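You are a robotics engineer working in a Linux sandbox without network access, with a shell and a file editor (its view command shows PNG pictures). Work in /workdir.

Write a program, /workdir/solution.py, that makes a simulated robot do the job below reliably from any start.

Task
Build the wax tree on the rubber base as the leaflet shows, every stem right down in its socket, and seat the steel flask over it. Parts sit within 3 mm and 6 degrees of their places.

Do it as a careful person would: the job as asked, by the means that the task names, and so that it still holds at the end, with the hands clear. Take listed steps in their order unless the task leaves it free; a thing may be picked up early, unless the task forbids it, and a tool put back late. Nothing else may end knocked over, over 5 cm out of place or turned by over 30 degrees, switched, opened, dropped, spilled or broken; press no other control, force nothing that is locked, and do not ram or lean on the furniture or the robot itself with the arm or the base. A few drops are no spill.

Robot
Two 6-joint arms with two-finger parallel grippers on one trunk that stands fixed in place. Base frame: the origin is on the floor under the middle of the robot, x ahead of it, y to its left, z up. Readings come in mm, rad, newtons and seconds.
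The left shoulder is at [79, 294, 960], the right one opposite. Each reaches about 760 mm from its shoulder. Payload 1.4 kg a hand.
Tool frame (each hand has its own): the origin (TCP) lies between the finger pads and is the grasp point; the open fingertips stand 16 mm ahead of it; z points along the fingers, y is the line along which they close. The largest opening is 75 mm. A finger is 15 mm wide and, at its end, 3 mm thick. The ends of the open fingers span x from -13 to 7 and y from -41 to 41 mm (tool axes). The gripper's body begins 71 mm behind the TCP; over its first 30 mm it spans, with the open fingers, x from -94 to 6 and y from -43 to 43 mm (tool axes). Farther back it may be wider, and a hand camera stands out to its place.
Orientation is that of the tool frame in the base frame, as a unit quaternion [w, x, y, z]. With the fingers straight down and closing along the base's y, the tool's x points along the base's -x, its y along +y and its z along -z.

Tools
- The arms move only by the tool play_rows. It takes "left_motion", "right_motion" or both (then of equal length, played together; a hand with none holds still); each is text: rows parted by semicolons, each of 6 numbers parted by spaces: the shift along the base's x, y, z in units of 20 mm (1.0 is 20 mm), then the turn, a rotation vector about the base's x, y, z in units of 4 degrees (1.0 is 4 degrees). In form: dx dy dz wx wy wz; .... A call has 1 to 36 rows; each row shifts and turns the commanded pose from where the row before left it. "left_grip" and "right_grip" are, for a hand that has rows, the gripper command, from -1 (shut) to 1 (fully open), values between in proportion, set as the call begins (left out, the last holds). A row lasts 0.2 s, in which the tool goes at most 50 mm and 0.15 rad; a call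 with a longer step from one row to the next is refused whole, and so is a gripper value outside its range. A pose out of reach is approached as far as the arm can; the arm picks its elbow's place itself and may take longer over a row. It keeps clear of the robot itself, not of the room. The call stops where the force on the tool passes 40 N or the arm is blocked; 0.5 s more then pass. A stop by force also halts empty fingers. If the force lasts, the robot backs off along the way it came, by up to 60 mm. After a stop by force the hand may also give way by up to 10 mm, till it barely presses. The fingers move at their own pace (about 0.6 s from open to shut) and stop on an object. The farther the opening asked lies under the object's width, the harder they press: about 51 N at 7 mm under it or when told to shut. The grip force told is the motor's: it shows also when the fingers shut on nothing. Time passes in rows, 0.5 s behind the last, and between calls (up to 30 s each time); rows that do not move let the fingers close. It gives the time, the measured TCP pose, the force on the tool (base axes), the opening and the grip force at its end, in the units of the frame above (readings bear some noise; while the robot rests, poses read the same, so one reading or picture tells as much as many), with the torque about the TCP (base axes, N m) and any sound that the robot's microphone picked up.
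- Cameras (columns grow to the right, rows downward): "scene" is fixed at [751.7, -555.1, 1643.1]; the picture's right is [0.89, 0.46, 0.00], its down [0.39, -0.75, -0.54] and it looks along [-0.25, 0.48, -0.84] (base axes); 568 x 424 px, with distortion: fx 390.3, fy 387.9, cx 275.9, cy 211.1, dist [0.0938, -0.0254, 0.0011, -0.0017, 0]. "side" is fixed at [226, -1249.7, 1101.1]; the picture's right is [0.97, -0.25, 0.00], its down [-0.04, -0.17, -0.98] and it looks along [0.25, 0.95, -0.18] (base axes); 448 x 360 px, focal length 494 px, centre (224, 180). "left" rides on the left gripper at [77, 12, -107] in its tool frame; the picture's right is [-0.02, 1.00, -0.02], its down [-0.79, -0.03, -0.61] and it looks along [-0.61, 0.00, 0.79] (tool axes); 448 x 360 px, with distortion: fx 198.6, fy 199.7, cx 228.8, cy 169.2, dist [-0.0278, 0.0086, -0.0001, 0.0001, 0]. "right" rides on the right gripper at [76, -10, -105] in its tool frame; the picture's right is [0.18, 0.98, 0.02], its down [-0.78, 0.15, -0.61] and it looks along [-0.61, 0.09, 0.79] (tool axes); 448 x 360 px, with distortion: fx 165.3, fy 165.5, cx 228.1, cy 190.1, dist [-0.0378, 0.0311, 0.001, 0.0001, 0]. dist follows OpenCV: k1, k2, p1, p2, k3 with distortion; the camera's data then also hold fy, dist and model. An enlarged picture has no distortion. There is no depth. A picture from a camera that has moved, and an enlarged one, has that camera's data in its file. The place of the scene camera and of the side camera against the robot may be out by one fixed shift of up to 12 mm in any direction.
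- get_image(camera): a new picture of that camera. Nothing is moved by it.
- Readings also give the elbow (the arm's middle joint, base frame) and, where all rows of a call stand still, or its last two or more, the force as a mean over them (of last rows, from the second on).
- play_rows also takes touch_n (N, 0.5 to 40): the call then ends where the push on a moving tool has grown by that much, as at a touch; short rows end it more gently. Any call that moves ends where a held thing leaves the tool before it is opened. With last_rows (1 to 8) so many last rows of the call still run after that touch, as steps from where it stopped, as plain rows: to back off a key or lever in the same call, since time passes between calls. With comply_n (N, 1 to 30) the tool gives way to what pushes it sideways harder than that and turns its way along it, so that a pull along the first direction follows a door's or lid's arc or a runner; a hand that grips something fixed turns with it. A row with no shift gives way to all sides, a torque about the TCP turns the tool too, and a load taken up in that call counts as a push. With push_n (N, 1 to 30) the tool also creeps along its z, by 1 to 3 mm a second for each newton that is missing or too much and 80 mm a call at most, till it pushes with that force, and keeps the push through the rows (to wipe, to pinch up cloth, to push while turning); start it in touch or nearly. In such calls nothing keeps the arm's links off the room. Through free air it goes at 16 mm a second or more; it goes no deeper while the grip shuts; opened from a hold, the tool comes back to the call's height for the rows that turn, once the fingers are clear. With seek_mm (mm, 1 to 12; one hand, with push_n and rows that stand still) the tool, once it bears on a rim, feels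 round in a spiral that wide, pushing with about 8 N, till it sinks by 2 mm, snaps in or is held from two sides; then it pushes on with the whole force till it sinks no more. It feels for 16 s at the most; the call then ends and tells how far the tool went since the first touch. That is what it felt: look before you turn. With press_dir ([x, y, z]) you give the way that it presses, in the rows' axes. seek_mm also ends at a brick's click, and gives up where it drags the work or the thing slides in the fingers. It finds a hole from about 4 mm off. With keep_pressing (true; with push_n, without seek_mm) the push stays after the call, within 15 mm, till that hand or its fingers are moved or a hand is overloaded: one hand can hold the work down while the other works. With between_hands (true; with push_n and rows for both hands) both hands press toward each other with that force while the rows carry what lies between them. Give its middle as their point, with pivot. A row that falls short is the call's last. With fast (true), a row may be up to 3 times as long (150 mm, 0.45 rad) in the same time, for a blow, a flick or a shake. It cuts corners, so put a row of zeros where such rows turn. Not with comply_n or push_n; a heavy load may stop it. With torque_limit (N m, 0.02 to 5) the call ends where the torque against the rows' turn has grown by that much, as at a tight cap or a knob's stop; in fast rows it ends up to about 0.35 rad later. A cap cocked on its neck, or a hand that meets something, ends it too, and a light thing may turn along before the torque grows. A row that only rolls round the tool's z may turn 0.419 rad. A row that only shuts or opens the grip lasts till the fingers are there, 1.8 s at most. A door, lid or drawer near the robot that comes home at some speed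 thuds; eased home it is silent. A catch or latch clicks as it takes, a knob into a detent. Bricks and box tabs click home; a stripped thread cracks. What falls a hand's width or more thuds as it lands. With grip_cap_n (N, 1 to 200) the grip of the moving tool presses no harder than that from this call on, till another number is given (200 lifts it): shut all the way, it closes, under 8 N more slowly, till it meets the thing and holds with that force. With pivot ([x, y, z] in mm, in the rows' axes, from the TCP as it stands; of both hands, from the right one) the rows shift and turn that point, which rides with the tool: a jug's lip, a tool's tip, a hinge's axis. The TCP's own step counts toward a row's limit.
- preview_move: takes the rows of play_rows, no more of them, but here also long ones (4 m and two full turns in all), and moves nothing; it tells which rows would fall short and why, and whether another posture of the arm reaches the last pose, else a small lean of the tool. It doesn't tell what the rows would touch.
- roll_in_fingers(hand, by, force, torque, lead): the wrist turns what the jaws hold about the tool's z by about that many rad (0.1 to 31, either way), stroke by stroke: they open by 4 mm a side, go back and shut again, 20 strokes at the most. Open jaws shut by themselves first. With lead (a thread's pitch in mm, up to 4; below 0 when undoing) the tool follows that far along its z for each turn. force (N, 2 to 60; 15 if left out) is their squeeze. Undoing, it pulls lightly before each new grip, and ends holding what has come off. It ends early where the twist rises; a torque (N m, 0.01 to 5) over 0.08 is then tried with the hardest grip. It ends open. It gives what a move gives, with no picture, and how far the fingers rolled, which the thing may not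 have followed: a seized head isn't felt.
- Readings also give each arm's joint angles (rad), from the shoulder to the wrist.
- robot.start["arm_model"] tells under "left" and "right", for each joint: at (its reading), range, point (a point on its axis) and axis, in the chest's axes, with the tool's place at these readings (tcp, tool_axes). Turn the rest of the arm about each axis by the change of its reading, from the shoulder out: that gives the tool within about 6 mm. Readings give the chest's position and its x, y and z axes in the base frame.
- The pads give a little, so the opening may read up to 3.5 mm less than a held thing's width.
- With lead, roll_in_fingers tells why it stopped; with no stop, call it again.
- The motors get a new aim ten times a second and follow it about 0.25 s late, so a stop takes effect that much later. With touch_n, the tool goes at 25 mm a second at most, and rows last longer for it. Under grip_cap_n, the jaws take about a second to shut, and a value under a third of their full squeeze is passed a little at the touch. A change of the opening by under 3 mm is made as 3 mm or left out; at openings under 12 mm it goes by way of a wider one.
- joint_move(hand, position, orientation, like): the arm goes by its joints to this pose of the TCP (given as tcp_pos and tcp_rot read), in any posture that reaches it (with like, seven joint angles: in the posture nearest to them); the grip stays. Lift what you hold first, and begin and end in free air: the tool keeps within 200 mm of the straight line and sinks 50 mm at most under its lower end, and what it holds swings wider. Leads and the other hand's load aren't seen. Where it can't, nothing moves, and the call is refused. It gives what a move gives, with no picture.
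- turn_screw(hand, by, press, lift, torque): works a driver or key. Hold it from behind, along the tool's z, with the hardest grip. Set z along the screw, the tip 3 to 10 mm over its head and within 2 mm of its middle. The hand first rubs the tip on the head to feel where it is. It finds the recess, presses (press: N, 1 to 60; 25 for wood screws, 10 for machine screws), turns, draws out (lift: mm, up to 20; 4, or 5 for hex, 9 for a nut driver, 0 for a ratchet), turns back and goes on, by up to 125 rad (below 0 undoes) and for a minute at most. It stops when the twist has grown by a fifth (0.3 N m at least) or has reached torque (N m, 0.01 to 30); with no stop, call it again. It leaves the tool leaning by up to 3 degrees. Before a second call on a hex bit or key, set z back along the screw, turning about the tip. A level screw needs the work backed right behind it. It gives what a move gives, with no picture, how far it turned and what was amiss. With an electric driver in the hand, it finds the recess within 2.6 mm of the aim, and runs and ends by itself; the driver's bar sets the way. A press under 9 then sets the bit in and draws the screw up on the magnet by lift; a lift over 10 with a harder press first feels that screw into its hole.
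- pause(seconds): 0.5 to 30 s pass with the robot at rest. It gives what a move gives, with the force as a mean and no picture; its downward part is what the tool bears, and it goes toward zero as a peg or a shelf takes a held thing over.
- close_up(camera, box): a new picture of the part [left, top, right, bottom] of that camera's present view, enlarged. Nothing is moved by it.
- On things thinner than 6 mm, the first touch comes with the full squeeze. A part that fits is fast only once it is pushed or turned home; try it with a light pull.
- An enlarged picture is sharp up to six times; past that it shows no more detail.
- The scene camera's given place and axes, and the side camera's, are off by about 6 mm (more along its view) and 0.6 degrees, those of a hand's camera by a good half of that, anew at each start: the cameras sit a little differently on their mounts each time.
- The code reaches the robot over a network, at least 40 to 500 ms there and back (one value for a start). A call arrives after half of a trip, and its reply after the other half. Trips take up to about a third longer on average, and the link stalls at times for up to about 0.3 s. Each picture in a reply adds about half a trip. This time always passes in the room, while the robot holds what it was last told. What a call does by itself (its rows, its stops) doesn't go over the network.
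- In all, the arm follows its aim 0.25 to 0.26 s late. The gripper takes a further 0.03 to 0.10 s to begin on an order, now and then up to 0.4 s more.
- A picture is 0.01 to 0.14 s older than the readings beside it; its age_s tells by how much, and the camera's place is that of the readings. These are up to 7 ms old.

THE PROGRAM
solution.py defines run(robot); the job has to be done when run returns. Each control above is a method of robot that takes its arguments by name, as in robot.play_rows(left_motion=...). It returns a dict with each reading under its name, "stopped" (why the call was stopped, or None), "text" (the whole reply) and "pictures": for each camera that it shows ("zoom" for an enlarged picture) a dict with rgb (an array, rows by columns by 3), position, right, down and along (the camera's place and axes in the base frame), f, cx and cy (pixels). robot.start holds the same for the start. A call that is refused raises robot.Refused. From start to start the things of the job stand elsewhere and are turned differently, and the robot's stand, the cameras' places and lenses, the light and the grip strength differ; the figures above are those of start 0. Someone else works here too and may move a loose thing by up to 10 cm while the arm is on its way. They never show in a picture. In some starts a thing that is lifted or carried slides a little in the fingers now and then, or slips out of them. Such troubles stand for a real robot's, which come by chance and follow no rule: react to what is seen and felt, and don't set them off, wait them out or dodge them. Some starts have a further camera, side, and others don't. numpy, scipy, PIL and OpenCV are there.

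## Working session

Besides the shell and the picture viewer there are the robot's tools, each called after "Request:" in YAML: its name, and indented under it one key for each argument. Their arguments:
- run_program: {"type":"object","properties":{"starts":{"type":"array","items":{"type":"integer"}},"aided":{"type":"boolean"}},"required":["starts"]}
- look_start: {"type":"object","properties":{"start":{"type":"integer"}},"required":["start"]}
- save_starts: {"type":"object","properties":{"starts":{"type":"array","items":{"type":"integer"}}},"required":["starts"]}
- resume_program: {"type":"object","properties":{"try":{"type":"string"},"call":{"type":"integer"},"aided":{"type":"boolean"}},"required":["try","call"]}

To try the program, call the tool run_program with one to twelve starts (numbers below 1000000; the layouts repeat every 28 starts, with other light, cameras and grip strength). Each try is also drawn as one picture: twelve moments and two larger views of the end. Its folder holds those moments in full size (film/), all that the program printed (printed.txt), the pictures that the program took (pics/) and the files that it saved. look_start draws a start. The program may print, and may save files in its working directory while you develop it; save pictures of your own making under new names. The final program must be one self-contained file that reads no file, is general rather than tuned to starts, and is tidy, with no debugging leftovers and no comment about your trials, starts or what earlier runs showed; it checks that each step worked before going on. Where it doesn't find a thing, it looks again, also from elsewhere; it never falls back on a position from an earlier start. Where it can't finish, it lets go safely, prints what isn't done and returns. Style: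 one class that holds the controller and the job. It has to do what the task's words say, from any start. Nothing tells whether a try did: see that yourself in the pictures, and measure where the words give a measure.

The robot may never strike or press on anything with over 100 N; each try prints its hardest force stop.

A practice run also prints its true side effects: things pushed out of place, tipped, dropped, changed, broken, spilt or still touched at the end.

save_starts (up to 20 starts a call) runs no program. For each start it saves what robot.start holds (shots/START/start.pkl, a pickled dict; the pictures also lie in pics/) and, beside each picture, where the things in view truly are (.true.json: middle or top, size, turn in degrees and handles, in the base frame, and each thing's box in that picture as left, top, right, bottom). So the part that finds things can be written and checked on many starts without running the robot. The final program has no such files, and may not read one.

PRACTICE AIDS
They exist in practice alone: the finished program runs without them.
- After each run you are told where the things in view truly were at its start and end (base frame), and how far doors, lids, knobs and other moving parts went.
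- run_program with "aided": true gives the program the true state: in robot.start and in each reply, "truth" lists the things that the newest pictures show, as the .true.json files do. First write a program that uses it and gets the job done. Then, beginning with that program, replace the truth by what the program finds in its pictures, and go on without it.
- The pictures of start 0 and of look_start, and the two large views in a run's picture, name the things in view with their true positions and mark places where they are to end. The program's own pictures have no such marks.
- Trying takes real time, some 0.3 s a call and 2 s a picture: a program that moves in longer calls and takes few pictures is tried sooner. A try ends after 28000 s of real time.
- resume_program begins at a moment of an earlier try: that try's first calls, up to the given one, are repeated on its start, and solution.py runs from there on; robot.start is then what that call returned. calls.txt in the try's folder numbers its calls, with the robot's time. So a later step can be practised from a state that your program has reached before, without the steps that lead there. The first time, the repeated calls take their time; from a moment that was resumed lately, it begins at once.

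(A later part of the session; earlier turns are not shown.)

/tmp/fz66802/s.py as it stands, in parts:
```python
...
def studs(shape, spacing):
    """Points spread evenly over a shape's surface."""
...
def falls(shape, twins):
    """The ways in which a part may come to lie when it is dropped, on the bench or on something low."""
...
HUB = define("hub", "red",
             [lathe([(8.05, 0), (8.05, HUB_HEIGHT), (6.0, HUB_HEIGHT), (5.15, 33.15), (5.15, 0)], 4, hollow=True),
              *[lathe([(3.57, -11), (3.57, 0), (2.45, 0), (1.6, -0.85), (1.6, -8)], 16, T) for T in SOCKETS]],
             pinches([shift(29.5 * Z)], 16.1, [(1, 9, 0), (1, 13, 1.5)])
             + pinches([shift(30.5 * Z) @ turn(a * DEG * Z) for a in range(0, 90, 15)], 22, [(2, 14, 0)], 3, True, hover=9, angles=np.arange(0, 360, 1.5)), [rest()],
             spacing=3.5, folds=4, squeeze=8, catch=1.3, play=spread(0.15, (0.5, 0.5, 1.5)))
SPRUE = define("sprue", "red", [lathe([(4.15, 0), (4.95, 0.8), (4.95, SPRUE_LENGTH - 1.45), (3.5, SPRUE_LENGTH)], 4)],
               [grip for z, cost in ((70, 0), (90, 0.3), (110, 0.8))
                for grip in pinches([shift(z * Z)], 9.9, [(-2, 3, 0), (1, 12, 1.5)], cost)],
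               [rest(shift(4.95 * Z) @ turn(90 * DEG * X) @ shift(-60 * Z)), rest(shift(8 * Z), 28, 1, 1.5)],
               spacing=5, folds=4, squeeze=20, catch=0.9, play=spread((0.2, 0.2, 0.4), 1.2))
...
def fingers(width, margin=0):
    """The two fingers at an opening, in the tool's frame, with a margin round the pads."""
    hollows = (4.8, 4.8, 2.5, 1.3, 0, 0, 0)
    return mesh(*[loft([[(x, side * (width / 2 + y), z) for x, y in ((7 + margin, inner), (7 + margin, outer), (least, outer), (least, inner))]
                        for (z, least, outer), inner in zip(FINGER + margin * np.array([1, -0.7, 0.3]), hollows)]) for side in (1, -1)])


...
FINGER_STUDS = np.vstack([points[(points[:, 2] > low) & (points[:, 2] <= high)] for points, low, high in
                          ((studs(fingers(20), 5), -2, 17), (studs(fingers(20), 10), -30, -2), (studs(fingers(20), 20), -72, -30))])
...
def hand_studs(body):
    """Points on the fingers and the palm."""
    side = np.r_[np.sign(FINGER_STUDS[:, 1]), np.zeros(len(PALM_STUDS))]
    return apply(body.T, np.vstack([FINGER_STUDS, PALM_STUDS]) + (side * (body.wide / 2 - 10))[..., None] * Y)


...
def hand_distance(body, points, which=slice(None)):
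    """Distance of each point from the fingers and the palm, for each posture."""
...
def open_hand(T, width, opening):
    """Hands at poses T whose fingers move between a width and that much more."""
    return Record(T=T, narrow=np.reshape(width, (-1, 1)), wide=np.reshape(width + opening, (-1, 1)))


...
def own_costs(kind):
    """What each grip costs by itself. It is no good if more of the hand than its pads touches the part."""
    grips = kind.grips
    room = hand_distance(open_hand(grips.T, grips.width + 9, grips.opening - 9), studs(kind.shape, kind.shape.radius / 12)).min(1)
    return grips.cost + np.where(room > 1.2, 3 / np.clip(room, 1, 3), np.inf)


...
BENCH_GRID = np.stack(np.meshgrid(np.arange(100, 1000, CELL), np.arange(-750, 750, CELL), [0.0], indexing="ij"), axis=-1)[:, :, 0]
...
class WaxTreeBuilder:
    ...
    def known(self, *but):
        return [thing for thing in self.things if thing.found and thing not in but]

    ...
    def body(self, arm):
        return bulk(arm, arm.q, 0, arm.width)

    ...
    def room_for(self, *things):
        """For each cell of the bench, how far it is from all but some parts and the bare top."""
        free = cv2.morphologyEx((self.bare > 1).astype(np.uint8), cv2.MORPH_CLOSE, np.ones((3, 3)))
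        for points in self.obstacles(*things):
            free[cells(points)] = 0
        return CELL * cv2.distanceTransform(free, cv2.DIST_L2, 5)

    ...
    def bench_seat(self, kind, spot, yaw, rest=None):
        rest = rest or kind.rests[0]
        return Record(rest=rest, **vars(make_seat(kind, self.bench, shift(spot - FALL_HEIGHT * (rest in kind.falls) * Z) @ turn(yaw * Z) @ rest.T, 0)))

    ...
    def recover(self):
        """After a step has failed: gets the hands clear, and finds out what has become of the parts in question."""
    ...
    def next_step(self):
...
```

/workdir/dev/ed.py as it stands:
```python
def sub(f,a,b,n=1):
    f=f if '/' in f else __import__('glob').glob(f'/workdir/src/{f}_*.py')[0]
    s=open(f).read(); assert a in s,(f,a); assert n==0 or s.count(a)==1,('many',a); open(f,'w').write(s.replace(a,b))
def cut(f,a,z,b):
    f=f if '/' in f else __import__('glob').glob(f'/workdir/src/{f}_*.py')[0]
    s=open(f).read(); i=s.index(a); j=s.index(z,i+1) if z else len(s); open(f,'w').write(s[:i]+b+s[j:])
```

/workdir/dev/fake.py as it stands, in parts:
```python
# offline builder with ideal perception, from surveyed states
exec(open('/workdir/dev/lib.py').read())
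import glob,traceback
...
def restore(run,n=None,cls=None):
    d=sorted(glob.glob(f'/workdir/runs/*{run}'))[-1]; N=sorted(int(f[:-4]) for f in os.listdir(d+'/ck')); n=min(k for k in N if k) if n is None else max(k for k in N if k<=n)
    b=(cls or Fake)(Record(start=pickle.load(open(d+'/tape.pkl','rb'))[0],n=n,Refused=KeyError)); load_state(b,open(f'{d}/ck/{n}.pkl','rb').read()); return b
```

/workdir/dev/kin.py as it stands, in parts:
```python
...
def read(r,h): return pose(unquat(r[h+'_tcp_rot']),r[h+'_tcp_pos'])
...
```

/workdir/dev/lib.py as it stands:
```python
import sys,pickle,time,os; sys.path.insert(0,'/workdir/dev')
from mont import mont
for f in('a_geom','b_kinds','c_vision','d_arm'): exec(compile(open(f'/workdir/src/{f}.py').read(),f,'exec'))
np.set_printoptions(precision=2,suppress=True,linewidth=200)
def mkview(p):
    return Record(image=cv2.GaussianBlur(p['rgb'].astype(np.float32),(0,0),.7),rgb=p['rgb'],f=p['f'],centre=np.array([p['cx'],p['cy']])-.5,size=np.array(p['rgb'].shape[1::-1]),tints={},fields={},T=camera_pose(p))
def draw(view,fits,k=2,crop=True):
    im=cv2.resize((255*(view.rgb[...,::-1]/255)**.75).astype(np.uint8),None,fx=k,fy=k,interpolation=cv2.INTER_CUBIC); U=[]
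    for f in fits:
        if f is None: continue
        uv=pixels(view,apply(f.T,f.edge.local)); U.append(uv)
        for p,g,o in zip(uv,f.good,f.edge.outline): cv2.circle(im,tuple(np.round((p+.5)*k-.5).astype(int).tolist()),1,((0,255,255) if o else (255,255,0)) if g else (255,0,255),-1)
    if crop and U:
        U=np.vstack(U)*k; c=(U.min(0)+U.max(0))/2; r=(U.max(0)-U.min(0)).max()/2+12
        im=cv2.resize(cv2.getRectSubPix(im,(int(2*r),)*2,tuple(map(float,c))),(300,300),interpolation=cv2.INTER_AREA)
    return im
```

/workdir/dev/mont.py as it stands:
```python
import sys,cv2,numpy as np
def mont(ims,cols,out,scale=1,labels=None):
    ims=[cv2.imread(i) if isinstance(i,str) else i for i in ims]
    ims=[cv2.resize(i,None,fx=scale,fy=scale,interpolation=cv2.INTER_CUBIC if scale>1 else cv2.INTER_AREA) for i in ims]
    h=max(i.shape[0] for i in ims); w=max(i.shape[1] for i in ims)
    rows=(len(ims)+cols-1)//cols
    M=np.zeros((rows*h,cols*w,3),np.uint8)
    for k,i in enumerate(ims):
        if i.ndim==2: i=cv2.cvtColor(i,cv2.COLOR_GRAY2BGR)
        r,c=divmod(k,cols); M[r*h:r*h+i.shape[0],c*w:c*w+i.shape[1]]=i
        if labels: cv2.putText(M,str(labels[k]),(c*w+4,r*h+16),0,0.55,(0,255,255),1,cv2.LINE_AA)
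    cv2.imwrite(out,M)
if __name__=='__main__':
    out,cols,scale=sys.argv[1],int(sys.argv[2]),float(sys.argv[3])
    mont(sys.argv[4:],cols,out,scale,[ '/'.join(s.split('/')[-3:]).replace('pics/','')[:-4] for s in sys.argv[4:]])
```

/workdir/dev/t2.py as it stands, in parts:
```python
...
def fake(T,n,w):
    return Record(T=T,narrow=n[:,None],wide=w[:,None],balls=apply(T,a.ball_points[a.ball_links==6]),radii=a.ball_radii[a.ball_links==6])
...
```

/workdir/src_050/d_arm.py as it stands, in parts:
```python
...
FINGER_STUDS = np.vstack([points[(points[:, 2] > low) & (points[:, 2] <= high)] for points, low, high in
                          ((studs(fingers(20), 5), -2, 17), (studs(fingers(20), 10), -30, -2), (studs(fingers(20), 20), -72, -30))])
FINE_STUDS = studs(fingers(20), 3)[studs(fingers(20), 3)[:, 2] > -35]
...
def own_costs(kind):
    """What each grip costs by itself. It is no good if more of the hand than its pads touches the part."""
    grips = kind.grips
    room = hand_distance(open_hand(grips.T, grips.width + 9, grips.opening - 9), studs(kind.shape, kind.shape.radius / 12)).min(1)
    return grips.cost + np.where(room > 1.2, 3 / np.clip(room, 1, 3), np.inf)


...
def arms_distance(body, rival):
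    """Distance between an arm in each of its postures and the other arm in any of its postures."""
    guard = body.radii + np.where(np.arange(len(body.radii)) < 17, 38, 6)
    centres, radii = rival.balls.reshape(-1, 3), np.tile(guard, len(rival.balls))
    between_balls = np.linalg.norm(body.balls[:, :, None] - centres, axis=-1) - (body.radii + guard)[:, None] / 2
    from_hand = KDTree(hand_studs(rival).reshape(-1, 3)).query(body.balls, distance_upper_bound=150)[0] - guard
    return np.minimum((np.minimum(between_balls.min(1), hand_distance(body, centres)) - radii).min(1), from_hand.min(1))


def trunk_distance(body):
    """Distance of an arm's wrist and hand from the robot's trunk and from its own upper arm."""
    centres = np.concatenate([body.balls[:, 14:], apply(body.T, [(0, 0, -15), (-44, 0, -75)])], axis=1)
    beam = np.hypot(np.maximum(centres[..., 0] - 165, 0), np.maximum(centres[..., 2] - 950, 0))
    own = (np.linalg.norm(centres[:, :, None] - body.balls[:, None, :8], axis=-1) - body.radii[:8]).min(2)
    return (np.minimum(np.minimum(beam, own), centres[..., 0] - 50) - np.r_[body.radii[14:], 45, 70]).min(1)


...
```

```bash
cd /workdir && export OMP_NUM_THREADS=1 OPENBLAS_NUM_THREADS=1; python3 - <<'E'
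exec(open('/workdir/dev/ed.py').read())
cut('d','    centres, radii = rival.balls.reshape(-1, 3)','\n\ndef trunk_distance','''    room = (KDTree(hand_studs(rival).reshape(-1, 3)).query(body.balls, distance_upper_bound=150)[0] - guard).min(1)
    for centres in rival.balls:
        between_balls = np.linalg.norm(body.balls[:, :, None] - centres, axis=-1) - (body.radii + guard)[:, None] / 2
        room = np.minimum(room, (np.minimum(between_balls.min(1), hand_distance(body, centres)) - guard).min(1))
    return room
''')
sub('d','''    grips = kind.grips
    room = hand_distance(open_hand(grips.T, grips.width + 9, grips.opening - 9), studs(kind.shape, kind.shape.radius / 12)).min(1)
''','''    grips, points = kind.grips, studs(kind.shape, kind.shape.radius / 12)
    hands = open_hand(grips.T, grips.width + 9, grips.opening - 9)
    room = np.min([hand_distance(hands, share).min(1) for share in np.array_split(points, 16)], axis=0)
''')
sub('d','(studs(fingers(20), 20), -72, -30)','(studs(fingers(20), 18), -72, -30)')
exec(open('/workdir/dev/lib.py').read())
print(len(FINGER_STUDS),FINGER_STUDS[(FINGER_STUDS[:,0]<-90)&(FINGER_STUDS[:,1]>0)].tolist()); g=HUB.grips; c=own_costs(HUB); print([(w,np.isfinite(c[g.width==w]).sum()) for w in (36,28)])
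E
cat > /tmp/p2.py <<'E'
exec(open('/workdir/dev/fake.py').read())
R=np.random.default_rng(int(sys.argv[1])); t0=time.time()
while time.time()-t0<float(sys.argv[2]):
    r=R.choice([93,105,92,98,100,104,106,107,111,94]); import re
    txt=open(f'/workdir/runs/050_start{r}/log.txt').read(); kind=HUB if R.random()<.7 else SPRUE
    n=int(R.choice(re.findall(r'ck \[(\d+)\]\n(?:site[^\n]*\n)?costs[^\n]*\nPICK '+kind.name,txt))); L=[]
    def log(*a): L.append(a)
    b=restore(f'050_start{r}',n); b.troubled=False; b.failures=0
    T=[t for t in b.known() if t.kind is kind and not t.seated]; th=T[0]
    for t in T[1:]: t.found=False
    room=b.room_for(th); ok=BENCH_GRID[(room>(25 if kind is HUB else 45))&(BENCH_GRID[...,0]>230)&(BENCH_GRID[...,0]<620)&(abs(BENCH_GRID[...,1])<400)]; p=R.choice(ok); k=R.choice([0,1,1,3]) if kind is HUB else 0
    th.rest=kind.falls[k]; th.T=b.bench_seat(kind,p,R.uniform(0,6.3),th.rest).T; th.handled=True; th.parent=b.bench; t=time.time()
    for i in range(12):
        try: b.next_step()
        except RuntimeError as e: L.append(('T',str(e))); b.failures+=1; b.recover()
        if th.seated: break
    print(r,n,kind.name,k,p[:2].round(),'OK' if th.seated else 'FAIL',round(time.time()-t),'|',' '.join({'PICK':lambda a:f'P{a[3][0]}{a[4]:.0f}/{a[7]}','PASS':lambda a:f'pass{a[1]:.0f}','SET':lambda a:f'set{a[2][2]-b.bench.T[2,3]:.0f}','INSERT':lambda a:'I','ASIDE':lambda a:'aside','T':lambda a:'T:'+a[1][:22]}[a[0]](a) for a in L if a[0] in('PICK','PASS','SET','INSERT','ASIDE','T')),flush=True)
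E
(python3 /tmp/p2.py 1 200 > /tmp/o1 2>&1 &); python3 /tmp/p2.py 2 200; sleep 20; cat /tmp/o1
```

```text
184 [[-94.0, 36.0, -71.0], [-96.0, 36.0, -56.0], [-94.0, 19.511111111111113, -71.0], [-96.0, 20.1, -56.0]]
[(36, np.int64(36)), (28, np.int64(72))]
111 174 hub 3 [ 380. -130.] OK 3 | Pr22/55 pass25 I
98 131 sprue 0 [ 435. -130.] FAIL 6 | T:no hand could take the T:no hand could take the T:no hand could take the T:no hand could take the T:no hand could take the T:no hand could take the T:no hand could take the T:no hand could take the T:no hand could take the T:no hand could take the T:no hand could take the T:no hand could take the
111 174 hub 1 [315. 280.] OK 3 | Pl22/80 pass21 I
92 164 hub 1 [ 490. -245.] OK 3 | Pr22/75 pass24 I
92 121 sprue 0 [455. -80.] FAIL 6 | T:no hand could take the T:no hand could take the T:no hand could take the T:no hand could take the T:no hand could take the T:no hand could take the T:no hand could take the T:no hand could take the T:no hand could take the T:no hand could take the T:no hand could take the T:no hand could take the
98 516 hub 1 [ 335. -340.] OK 4 | Pr22/78 pass22 I
106 159 sprue 0 [ 600. -280.] OK 3 | Pr10/60 pass12 I
94 989 hub 1 [ 440. -145.] OK 4 | Pr28/49 pass18 I
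100 185 hub 3 [ 405. -280.] OK 3 | Pr22/55 pass25 I
100 818 hub 1 [395. 125.] OK 5 | Pl22/83 pass20 I
107 136 sprue 0 [385. -85.] OK 1 | Pl10/60 I
100 818 hub 3 [305.  25.] OK 4 | Pl36/90 pass16 I
93 1167 hub 1 [545. -45.] OK 3 | Pr22/63 pass24 I
92 164 hub 1 [ 425. -125.] OK 4 | Pl22/69 pass23 I
92 121 sprue 0 [ 540. -195.] OK 3 | Pr10/70 pass12 I
106 920 hub 3 [345.  70.] OK 3 | Pr22/55 pass23 I
98 176 hub 0 [ 395. -165.] OK 18 | Pl22/44 pass53 pass18 I
105 895 hub 3 [545. -35.] OK 4 | Pl36/50 pass15 I
92 542 hub 1 [455. 280.] OK 3 | Pl36/74 pass16 I
100 139 sprue 0 [580.  40.] OK 6 | T:no hand could take the T:no hand could take the T:no hand could take the Pl10/60 pass14 I
111 520 hub 3 [ 415. -205.] OK 3 | Pr22/55 pass25 I
105 1140 hub 0 [ 270. -170.] OK 18 | Pl22/52 pass54 pass18 I
100 139 sprue 0 [570.  20.] FAIL 6 | T:no hand could take the T:no hand could take the T:no hand could take the T:no hand could take the T:no hand could take the T:no hand could take the T:no hand could take the T:no hand could take the T:no hand could take the T:no hand could take the T:no hand could take the T:no hand could take the
93 984 hub 3 [470. 240.] OK 3 | Pr36/40 pass15 I
111 131 sprue 0 [295. 255.] OK 3 | Pl10/90 pass12 I
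92 164 hub 1 [ 510. -260.] OK 3 | Pr22/75 pass24 I
107 547 hub 0 [580.  10.] OK 4 | Pl28/57 pass18 I
107 547 hub 1 [ 355. -285.] OK 3 | Pr22/75 pass24 I
106 159 sprue 0 [600.  75.] FAIL 6 | T:no hand could take the T:no hand could take the T:no hand could take the T:no hand could take the T:no hand could take the T:no hand could take the T:no hand could take the T:no hand could take the T:no hand could take the T:no hand could take the T:no hand could take the T:no hand could take the
106 225 hub 3 [605. -50.] OK 2 | Pl36/40 pass15 I
111 174 hub 1 [ 295. -125.] OK 3 | Pr22/80 pass21 I
94 157 sprue 0 [510.  70.] OK 3 | Pl10/60 pass12 I
107 798 hub 0 [ 610. -115.] FAIL 6 | T:no hand could take the T:no hand could take the T:no hand could take the T:no hand could take the T:no hand could take the T:no hand could take the T:no hand could take the T:no hand could take the T:no hand could take the T:no hand could take the T:no hand could take the T:no hand could take the
93 1139 hub 1 [415. -65.] OK 3 | Pr28/50 pass18 I
111 730 hub 3 [ 430. -215.] OK 3 | Pl36/40 pass15 I
111 730 hub 3 [280. 155.] OK 4 | Pl36/80 pass17 I
98 732 hub 1 [275. -90.] OK 5 | Pl22/78 pass23 I
100 586 hub 0 [410. 265.] OK 4 | Pl28/47 pass18 I
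93 1297 hub 0 [ 390. -245.] OK 13 | Pr22/55 pass51 pass16 I
105 169 sprue 0 [ 455. -220.] OK 3 | Pr10/80 pass12 I
105 169 sprue 0 [590. -60.] OK 3 | Pr10/50 pass12 I
100 139 sprue 0 [ 420. -375.] FAIL 5 | T:no hand could take the T:no hand could take the T:no hand could take the T:no hand could take the T:no hand could take the T:no hand could take the T:no hand could take the T:no hand could take the T:no hand could take the T:no hand could take the T:no hand could take the T:no hand could take the
111 730 hub 1 [ 575. -210.] OK 3 | Pr36/56 pass15 I
92 542 hub 0 [280.   5.] OK 5 | Pr28/87 pass18 I
111 520 hub 3 [ 385. -140.] OK 3 | Pr22/55 pass25 I
105 1010 hub 1 [ 380. -245.] OK 4 | Pr22/75 pass23 I
104 107 sprue 0 [ 310. -180.] OK 37 | Pr10/90 pass14 I
100 139 sprue 0 [ 410. -235.] OK 3 | Pr10/90 pass12 I
93 1195 hub 1 [595. -45.] OK 5 | Pr36/64 pass15 I
98 732 hub 0 [320. 250.] OK 4 | Pl28/77 pass17 I
100 818 hub 3 [ 510. -120.] OK 3 | Pl36/50 pass16 I
107 547 hub 0 [ 380. -300.] OK 19 | Pr22/55 pass55 pass19 I
107 798 hub 1 [555.  25.] OK 5 | Pr22/69 pass22 I
104 550 hub 3 [605. 290.] OK 3 | Pl36/50 pass16 I
104 848 hub 3 [ 535. -345.] OK 2 | Pr36/40 pass15 I
104 848 hub 0 [ 455. -250.] OK 18 | Pr22/77 pass51 pass15 I
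106 159 sprue 0 [ 595. -285.] OK 3 | Pr10/60 pass12 I
106 225 hub 1 [565. -70.] OK 4 | Pr22/75 pass22 I
100 818 hub 0 [ 400. -105.] OK 15 | Pl22/46 pass52 pass16 I
111 131 sprue 0 [ 560. -175.] FAIL 5 | T:no hand could take the T:no hand could take the T:no hand could take the T:no hand could take the T:no hand could take the T:no hand could take the T:no hand could take the T:no hand could take the T:no hand could take the T:no hand could take the T:no hand could take the T:no hand could take the
93 172 sprue 0 [ 445. -190.] OK 2 | Pr10/90 pass12 I
104 550 hub 1 [ 460. -325.] OK 3 | Pr28/50 pass18 I
94 157 sprue 0 [505.  25.] OK 3 | Pl10/90 pass12 I
92 121 sprue 0 [355. 240.] OK 3 | Pl10/90 pass12 I
111 730 hub 3 [ 515. -145.] OK 3 | Pl36/40 pass16 I
105 992 hub 1 [245.  40.] OK 4 | Pr22/78 pass20 I
104 550 hub 1 [ 505. -355.] OK 3 | Pr28/45 pass18 I
106 225 hub 1 [ 545. -325.] OK 3 | Pr22/80 pass22 I
104 550 hub 3 [ 570. -330.] OK 4 | Pr28/40 pass19 I
93 1232 hub 1 [605. 210.] OK 2 | Pl22/64 pass23 I
107 798 hub 1 [ 330. -260.] OK 3 | Pr22/84 pass20 I
111 131 sprue 0 [ 335. -220.] OK 3 | Pr10/80 pass12 I
107 181 hub 1 [300. 390.] OK 2 | Pl22/86 pass21 I
104 550 hub 3 [ 445. -300.] OK 3 | Pr22/55 pass25 I
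104 550 hub 1 [485. 110.] OK 4 | Pl22/75 pass24 I
```

```bash
cd /workdir && ls && cat mk.sh fz.sh lg.sh tr.sh && wc -l src/*.py && cat dev/xg.py dev/x6.py && ps aux --sort=-%cpu | head -5 && df -h /workdir | tail -1
```

```text
__pycache__
data
dev
final.py
fz.sh
lg.sh
mk.sh
pics
rs.sh
runs
shots
solution.py
src
src_030
src_035
src_037
src_038
src_042
src_049
src_050
start0
tr.sh
v
#!/bin/sh
cat src/[a-y]_*.py dev/debug.py dev/$1.py > solution.py && python3 -m py_compile solution.py
#!/bin/sh
export OMP_NUM_THREADS=1 OPENBLAS_NUM_THREADS=1; S=$(date +%s | cut -c7-)
python3 dev/fuzz.py $1 ${S}1 ${2:-200} & python3 dev/fuzz.py $1 ${S}2 ${2:-200}; wait
[ -n "$3" ] && python3 -c "
import pickle; a,b=[pickle.load(open(f'/tmp/miss$S{i}.pkl','rb')) for i in (1,2)]; print(*[a[k][:45] for k in a if k in b],sep=' | ')"
true
#!/bin/sh
# lg.sh RUN [from to] : log without measurement lines (or with, in a call range)
d=$(ls -d runs/*$1 | tail -1)
if [ -z "$2" ]; then grep -v '^    ' $d/log.txt; else awk -v a=$2 -v b=$3 'match($0,/\[[0-9]+\]/){n=substr($0,RSTART+1,RLENGTH-2)+0} n>=a&&n<=b' $d/log.txt; fi | sed 's/  */ /g; s/\[ /[/g; s/\.\([] ]\)/\1/g' | cut -c1-170
#!/bin/sh
for d in runs/$1_start*; do echo "== ${d#runs/}"; grep -v "^    " $d/log.txt | grep "TROUBLE\|MISTAKE\|INSPECT\|ASIDE\|DRAW\|Error\|missing \['\|unsure \['" | sed 's/  */ /g; s/TROUBLE //; s/the //g' | cut -c1-${2:-90} | tr '\n' ';'; echo; done
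   152 src/a_geom.py
   183 src/b_kinds.py
   268 src/c_vision.py
   331 src/d_arm.py
   172 src/e_belief.py
   339 src/f_look.py
   155 src/g_move.py
   325 src/h_hand.py
   190 src/i_plan.py
   277 src/j_job.py
  2392 total
def main(b):
    L,R=b.arms
    for arm in b.arms:
        b.look_at_fingers(arm.camera,arm); b.set_opening(arm,20); b.look_at_fingers(arm.camera,arm)
    b.set_opening(R,35); b.set_opening(L,75); b.clutter=b.clutter*0; out=[]
    T=fingertips([400,-110,900],0,80,0)
    b.travel(R,joints(R,T)); b.failures=1
    for d in (230,230,200):
        b.take_post(L,apply(R.T,[-50,0,-60]),R.T[:3,1],d); b.snags.append(b.world(L.camera)[:3,3])
        v=b.zoom_on(L.camera,apply(R.T,[[0,0,16],[-110,0,-60],[-110,0,-150],[20,0,-150]]),15)
        out.append((v.picture|{'view':0},b.relation(R,L.camera)[0],R.width))
        v=b.zoom_on(L.camera,apply(R.T,[[0,0,16],[-100,0,-40],[-100,0,-80],[0,0,-70]]),5)
        out.append((v.picture|{'view':0},b.relation(R,L.camera)[0],R.width))
    pickle.dump(out,open('g.pkl','wb'))
def main(b):
    try: b.build()
    finally: b.finish()
USER       PID %CPU %MEM    VSZ   RSS TTY      STAT START   TIME COMMAND
root         1  0.7  0.3  69328 16088 ?        S<Ll 00:05   9:29 /process_api --firecracker-init --addr 0.0.0.0:2024 --max-ws-buffer-size 32768 --block-local-connections --log-vsock-port 5002 --control-vsock-port 5001 --listen-vsock-port 2024 --tcp-readiness-only --auth-required
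root     26890  0.7  0.0      0     0 ?        I    18:29   0:42 [kdamond.0]
root      5704  0.0  0.0      0     0 ?        I    19:54   0:00 [kworker/0:0-virtio_vsock]
/dev/vda        252G   20G   62G  24% /
```

```bash
cd /workdir && cat src/j_job.py
```

```text
    # ------------------------------------------------------------ finding the parts

    def go_home(self, arm):
        if np.any(arm.goal != arm.home) and not self.is_laden(arm):
            if self.route(arm, arm.home, self.body(arm.other)) is None:
                self.arrive(arm, [tool_at(arm, arm.home)], self.bench.T[:3, 3] + HANDY_PLACE, [], Z)
            self.travel(arm, arm.home)

    def stand_back(self):
        for arm in self.arms * 2:
            with contextlib.suppress(RuntimeError):
                self.go_home(arm)

    def tour(self, thorough):
        """Searches the bench with the hands' cameras from several places; unless thorough, only till all parts are found."""
        for (aside, slant), (arm, side) in itertools.product(((300, 0.3), (50, 0.8)), zip(self.arms, (1, -1))):
            if not arm.load and (thorough or len(self.known()) < len(self.things)):
                ahead = np.mean([HANDY_PLACE] + [self.middle(thing) for thing in self.known()], axis=0)[0]
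                with contextlib.suppress(RuntimeError):
                    self.take_post(arm, self.bench.T[:3, 3] + [ahead, side * aside, 0], unit(np.array([-0.25, side * slant, 1])), 330)
                    self.scan(arm.camera)
                    self.go_home(arm)

    def survey(self):
        """Gets to know the arms, the parts and the free room on the bench."""
        self.scan(self.fixed_cameras[0])
        for arm in self.arms:
            if not arm.friction.any():
                self.look_at_fingers(arm.camera, arm)
                self.scan(arm.camera)
                self.set_opening(arm, 20)
                self.look_at_fingers(arm.camera, arm)
                self.measure_friction(arm)
        self.scan(self.fixed_cameras[0])
        self.tour(True)
        self.surveyed, self.woodwork = True, self.holders()
        log("missing", [thing.kind.name for thing in self.things if not thing.found], "unsure", [thing.kind.name for thing in self.known() if not thing.sure])  # DEV

    def search(self, kind):
        """Looks for a missing part from where the hands are, then with all cameras and from other places."""
        log("SEARCH", kind.name)  # DEV
        for arm in self.arms:
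            if self.missing(kind):
                self.scan(arm.camera)
        if self.missing(kind):
            self.stand_back()
        for camera in self.fixed_cameras + [arm.camera for arm in self.arms]:
            if self.missing(kind):
                self.scan(camera)
        if self.missing(kind):
            self.tour(False)
        for thing in self.missing(kind):
            thing.handled, self.mistakes = True, []

    def arms_for(self, thing):
        """The arms in the order in which they suit a close look at a part."""
        return sorted(itertools.filterfalse(self.is_laden, self.arms), key=lambda arm: (bool(arm.load), np.linalg.norm(arm.foot - self.middle(thing))))

    def inspect(self, thing):
        """Takes a close look at a part and at the room round it."""
        arm = self.arms_for(thing)[0]
        self.go_home(arm.other)
        self.take_post(arm, self.middle(thing), unit(Z + self.random.normal(0, 0.4, 3)), 230 + 130 * (self.failures % 2))
        thing.checked = True
        log("INSPECT", thing.kind.name)  # DEV
        if not self.look(arm.camera, [thing])[0]:
            self.lose(thing)
        self.scan(arm.camera)

    def find_base(self):
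        """Finds where the base is and how it is turned."""
        if not self.base.found:
            self.search(BASE)
        for arm in self.arms_for(self.base) * self.base.found:
            tree = self.carried_by(self.base)
            self.go_home(arm.other)
            self.take_post(arm, self.middle(self.base), unit(Z - 0.6 * X * bool(tree)), 230 if tree else 190)
            if tree:
                self.check_turn(self.base)
            seen = self.look(arm.camera, [self.base] + tree) if tree else [self.read_hole(arm.camera)]
            if seen[0]:
                self.base.checked = True
                if self.failures > 4 and not any(seen[1:]):  # the tree has come down
                    for thing in tree:
                        self.lose(thing)
                return
        self.lose(self.base)
        raise RuntimeError("the base is not to be seen")

    def check_tree(self, things):
        """Looks at parts of the tree from several sides, and notes whether they still sit well.

        One that does not show where nothing hides it is missing.
        """
        sightings, misses = np.zeros((2, len(things)))
        self.unsettle(self.base, 2)
        for arm in [arm for arm in self.arms * 4 if not arm.load][:4]:
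            due = list(itertools.compress(things, sightings < 2))
            if due:
                focus = np.mean([self.middle(thing) for thing in due], axis=0)
                self.take_post(arm, focus, unit(Z + self.random.normal(0, 0.5, 3)), 170, None,
                               [nearest_few(self.surface(thing), self.middle(thing) + 30 * Z) for thing in due], self.scenery_round(focus))
                seen = self.look(arm.camera, [*{thing.parent: 0 for thing in things}, *things])[-len(things):]
                sightings += seen
                misses += ~seen & [self.shown(arm.camera, thing) > 0.6 for thing in things]
        for thing, seen, missed in zip(things, sightings, misses):
            thing.checked = True
            log("  tree", thing.kind.name, seen, missed, (self.misfit(thing, thing.seat).all * [1, 1, 1, 57, 57, 57]).round(1))  # DEV
            if seen:
                thing.seated = self.sits_well(thing, 2 * thing.seated) or bool(self.carried_by(thing))
            elif (missed > 1 or not thing.seated) and not self.carried_by(thing):
                self.lose(thing)

    # ------------------------------------------------------------ the job

    def occupant(self, seat):
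        return next((thing for thing in self.things if thing.seat is seat and thing.seated), None)

    def steps(self):
        """The leaflet's steps, each as the seats that it fills."""
        yield [sprue_seat(self.base)]
        sprue = self.occupant(sprue_seat(self.base))
        for tier, kind in enumerate(TIERS):
            yield [hub_seat(sprue, tier)]
            yield ring_seats(self.occupant(hub_seat(sprue, tier)), kind)
        yield [flask_seat(self.base)]

    def open_seats(self):
        """What is left of the first step that is not done."""
        return next(filter(None, ([seat for seat in seats if not self.occupant(seat)] for seats in self.steps())), [])

    def choose_site(self):
        """A place for the base where the hands get at all sides of the tree, or None if they do where it is."""
        spots = np.unique(self.free_spots(self.base, 4) + self.free_spots(self.base, 4, self.small_parts()), axis=0)
        sites = [self.bench_seat(BASE, spot, yaw * DEG) for spot in spots for yaw in range(0, 90, 15)]
        racked = list(filter(self.is_in_rack, self.known()))
        fetching = {arm: sum(min(self.taking_costs(arm, ring, self.world(ring)).min(), 18) / len(racked) for ring in racked) for arm in self.arms}
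        costs = [self.site_cost(make_seat(BASE, self.bench, self.base.T, 0), fetching) - 5] + [self.site_cost(site, fetching) for site in sites]
        log("site", np.round([*fetching.values()]), self.base.T[:2, 3].round(), round(costs[0] + 5), round(min(costs[1:], default=0)), sites and sites[np.argmin(costs[1:])].T[:2, 3])  # DEV
        return ([None] + sites)[np.argmin(costs)]

    def move_base(self, site):
        """Picks up the base, or first a part that lies where the base is to go."""
        for thing in self.small_parts(site):
            spots = [spot for spot in self.free_spots(thing, 30) if np.linalg.norm(spot - site.T[:3, 3]) > 115][:4]
            if spots:
                return self.fetch([self.bench_seat(thing.kind, spot, yaw) for spot in spots for yaw in thing.kind.rests[0].yaws[::3]], [thing])
        self.fetch([site])

    def fetch(self, seats, things=None):
        """Picks up a part for one of some seats, the hardest seat first."""
        kind = seats[0].kind
        things = things or [thing for thing in self.known() if thing.kind is kind and not thing.seated]
        things = [thing for thing in things if thing.seat in seats] or things
        if not things:
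            self.search(kind)
            raise RuntimeError(f"a {kind.name} was missing")
        fitting = [self.seat_costs(seat) for seat in seats]
        ways = [self.ways_to_fit(thing, self.world(thing), self.lift_for(thing), fitting) for thing in things]
        costs = np.minimum([[way[0] for way in row] for row in ways], 1000)
        log("costs", costs.min(1).round(), costs.min(0).round())  # DEV
        i, j = min(zip(*linear_sum_assignment(costs)), key=lambda pair: costs[pair] - 2 * min(50, *map(np.min, fitting[pair[1]].values())))
        thing, (cost, arm, grip) = things[i], ways[i][j]
        if cost < np.inf:
            thing.bound_for = seats[j]
            return self.pick(arm, thing, grip)
        way = (np.inf,)
        if thing.checked and self.is_in_rack(thing):
            way = self.way_to_swivel(thing)
        elif thing.checked and kind in TIERS and abs(self.world(thing)[2, 1]) > 0.9:
            way = self.way_to_draw(thing)
        if way[0] < np.inf:
            return self.draw(thing, *way[1:])
        self.inspect(thing)
        raise RuntimeError(f"no hand could take the {kind.name}")

    def deliver(self, arm):
        """Takes what a hand holds a step nearer to its seat: into it, into the other hand or to a better place."""
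        kind, seat = arm.load.kind, arm.load.bound_for
        fitting, direct = self.seat_costs(seat), self.vary(self.fitting_costs(arm, seat, held=True)) + RELAY_COST * (arm.tries // 2)
        passing = self.way_to_pass(arm, fitting) if kind not in BULKY and direct.min() > PASSING_COST + min(fitting[arm.other].min(), 20) + 4 else (np.inf,)
        relay = self.way_to_relay(arm, fitting) if min(direct.min(), passing[0]) > RELAY_COST else (np.inf,)
        log("  direct", direct.min().round(1), "passing", round(passing[0], 1), "relay", round(relay[0], 1))  # DEV
        if min(direct.min(), passing[0], relay[0]) == np.inf:
            self.put_aside(arm)
        elif relay[0] < min(direct.min(), passing[0]):
            self.set_down(arm, *relay[1:])
        elif passing[0] < direct.min():
            self.hand_over(arm, *passing[1:])
        elif seat.parent is self.bench:
            self.set_down(arm, seat, kind.twins[direct.argmin()])
        else:
            self.insert(arm, seat, kind.twins[direct.argmin()])

    def recover(self):
        """After a step has failed: gets the hands clear, and finds out what has become of the parts in question."""
        known = self.known()
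        for arm in self.arms:
            if arm.way_out is not None:
                arm.trim = arm.free_trim
                self.back_out(arm)
        for arm in self.arms:
            if arm.load and (arm.width < 0.7 or not self.find_in_hand(arm)):
                if arm.width < 0.35 * arm.grip.width:
                    self.lose(arm.load)
                else:
                    self.put_aside(arm)
        while self.doubted:
            thing = self.doubted[-1]
            if thing.found and thing.parent is self.bench:
                self.lose(thing)
                for neighbour in filter(self.is_in_rack, self.known() if self.is_in_rack(thing) else ()):
                    self.unsettle(neighbour, 5)
            elif thing.found and thing.parent in self.things:
                self.find_base()
                self.check_tree([thing])
            self.doubted.pop()
        for kind in {thing.kind for thing in known if not thing.found}:
            self.search(kind)
        if self.failures % 3 == 0:
            self.stand_back()

    def next_step(self):
        carrier, seats = next((arm for arm in self.arms if arm.load), None), self.open_seats()
        unchecked = [thing for thing in self.things if thing.kind in TIERS and thing.seated and not thing.checked]
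        if not self.surveyed:
            self.survey()
        elif not self.base.checked:
            self.find_base()
        elif carrier and (carrier.load.bound_for.parent is self.bench or carrier.load.bound_for in seats):
            self.deliver(carrier)
        elif carrier:
            self.put_aside(carrier)
        elif unchecked and seats[0].kind not in TIERS:
            self.find_base()
            self.check_tree(unchecked)
        elif self.base.seated or self.carried_by(self.base) or not (site := self.choose_site()):
            self.fetch(seats)
        else:
            self.move_base(site)

    def build(self):
        """Works through the leaflet till it is done, or till step after step has brought nothing."""
        most = idle = 0
        while self.open_seats() and idle < 30:
            self.checkpoint()  # DEV
            try:
                if self.troubled:
                    self.recover()
                self.troubled = False
                self.next_step()
            except (RuntimeError, ValueError, cv2.error, self.robot.Refused) as trouble:
                log(f"TROUBLE [{self.robot.n}]", trouble)  # DEV
                self.troubled, self.failures = str(trouble), self.failures + 1
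            done = sum(thing.seated for thing in self.things)
            idle, self.failures = (0, 0) if done > most else (idle + 1, self.failures)
            most = max(most, done)

    def finish(self):
        """Puts down what is still held, takes the hands clear and tells how far the job got."""
        for arm in self.arms * 3:
            with contextlib.suppress(RuntimeError, self.robot.Refused):
                self.back_out(arm)
                if arm.load:
                    self.put_aside(arm)
                self.go_home(arm)
        left = [thing.kind.name for thing in self.things[1:] if not thing.seated]
        print(f"Not done ({self.troubled or 'no headway'}). Not in place: {', '.join(left)}." if left else "The tree is built and the flask is seated.")


def run(robot):
    builder = WaxTreeBuilder(robot)
    try:
        builder.build()
    finally:
        builder.finish()
```

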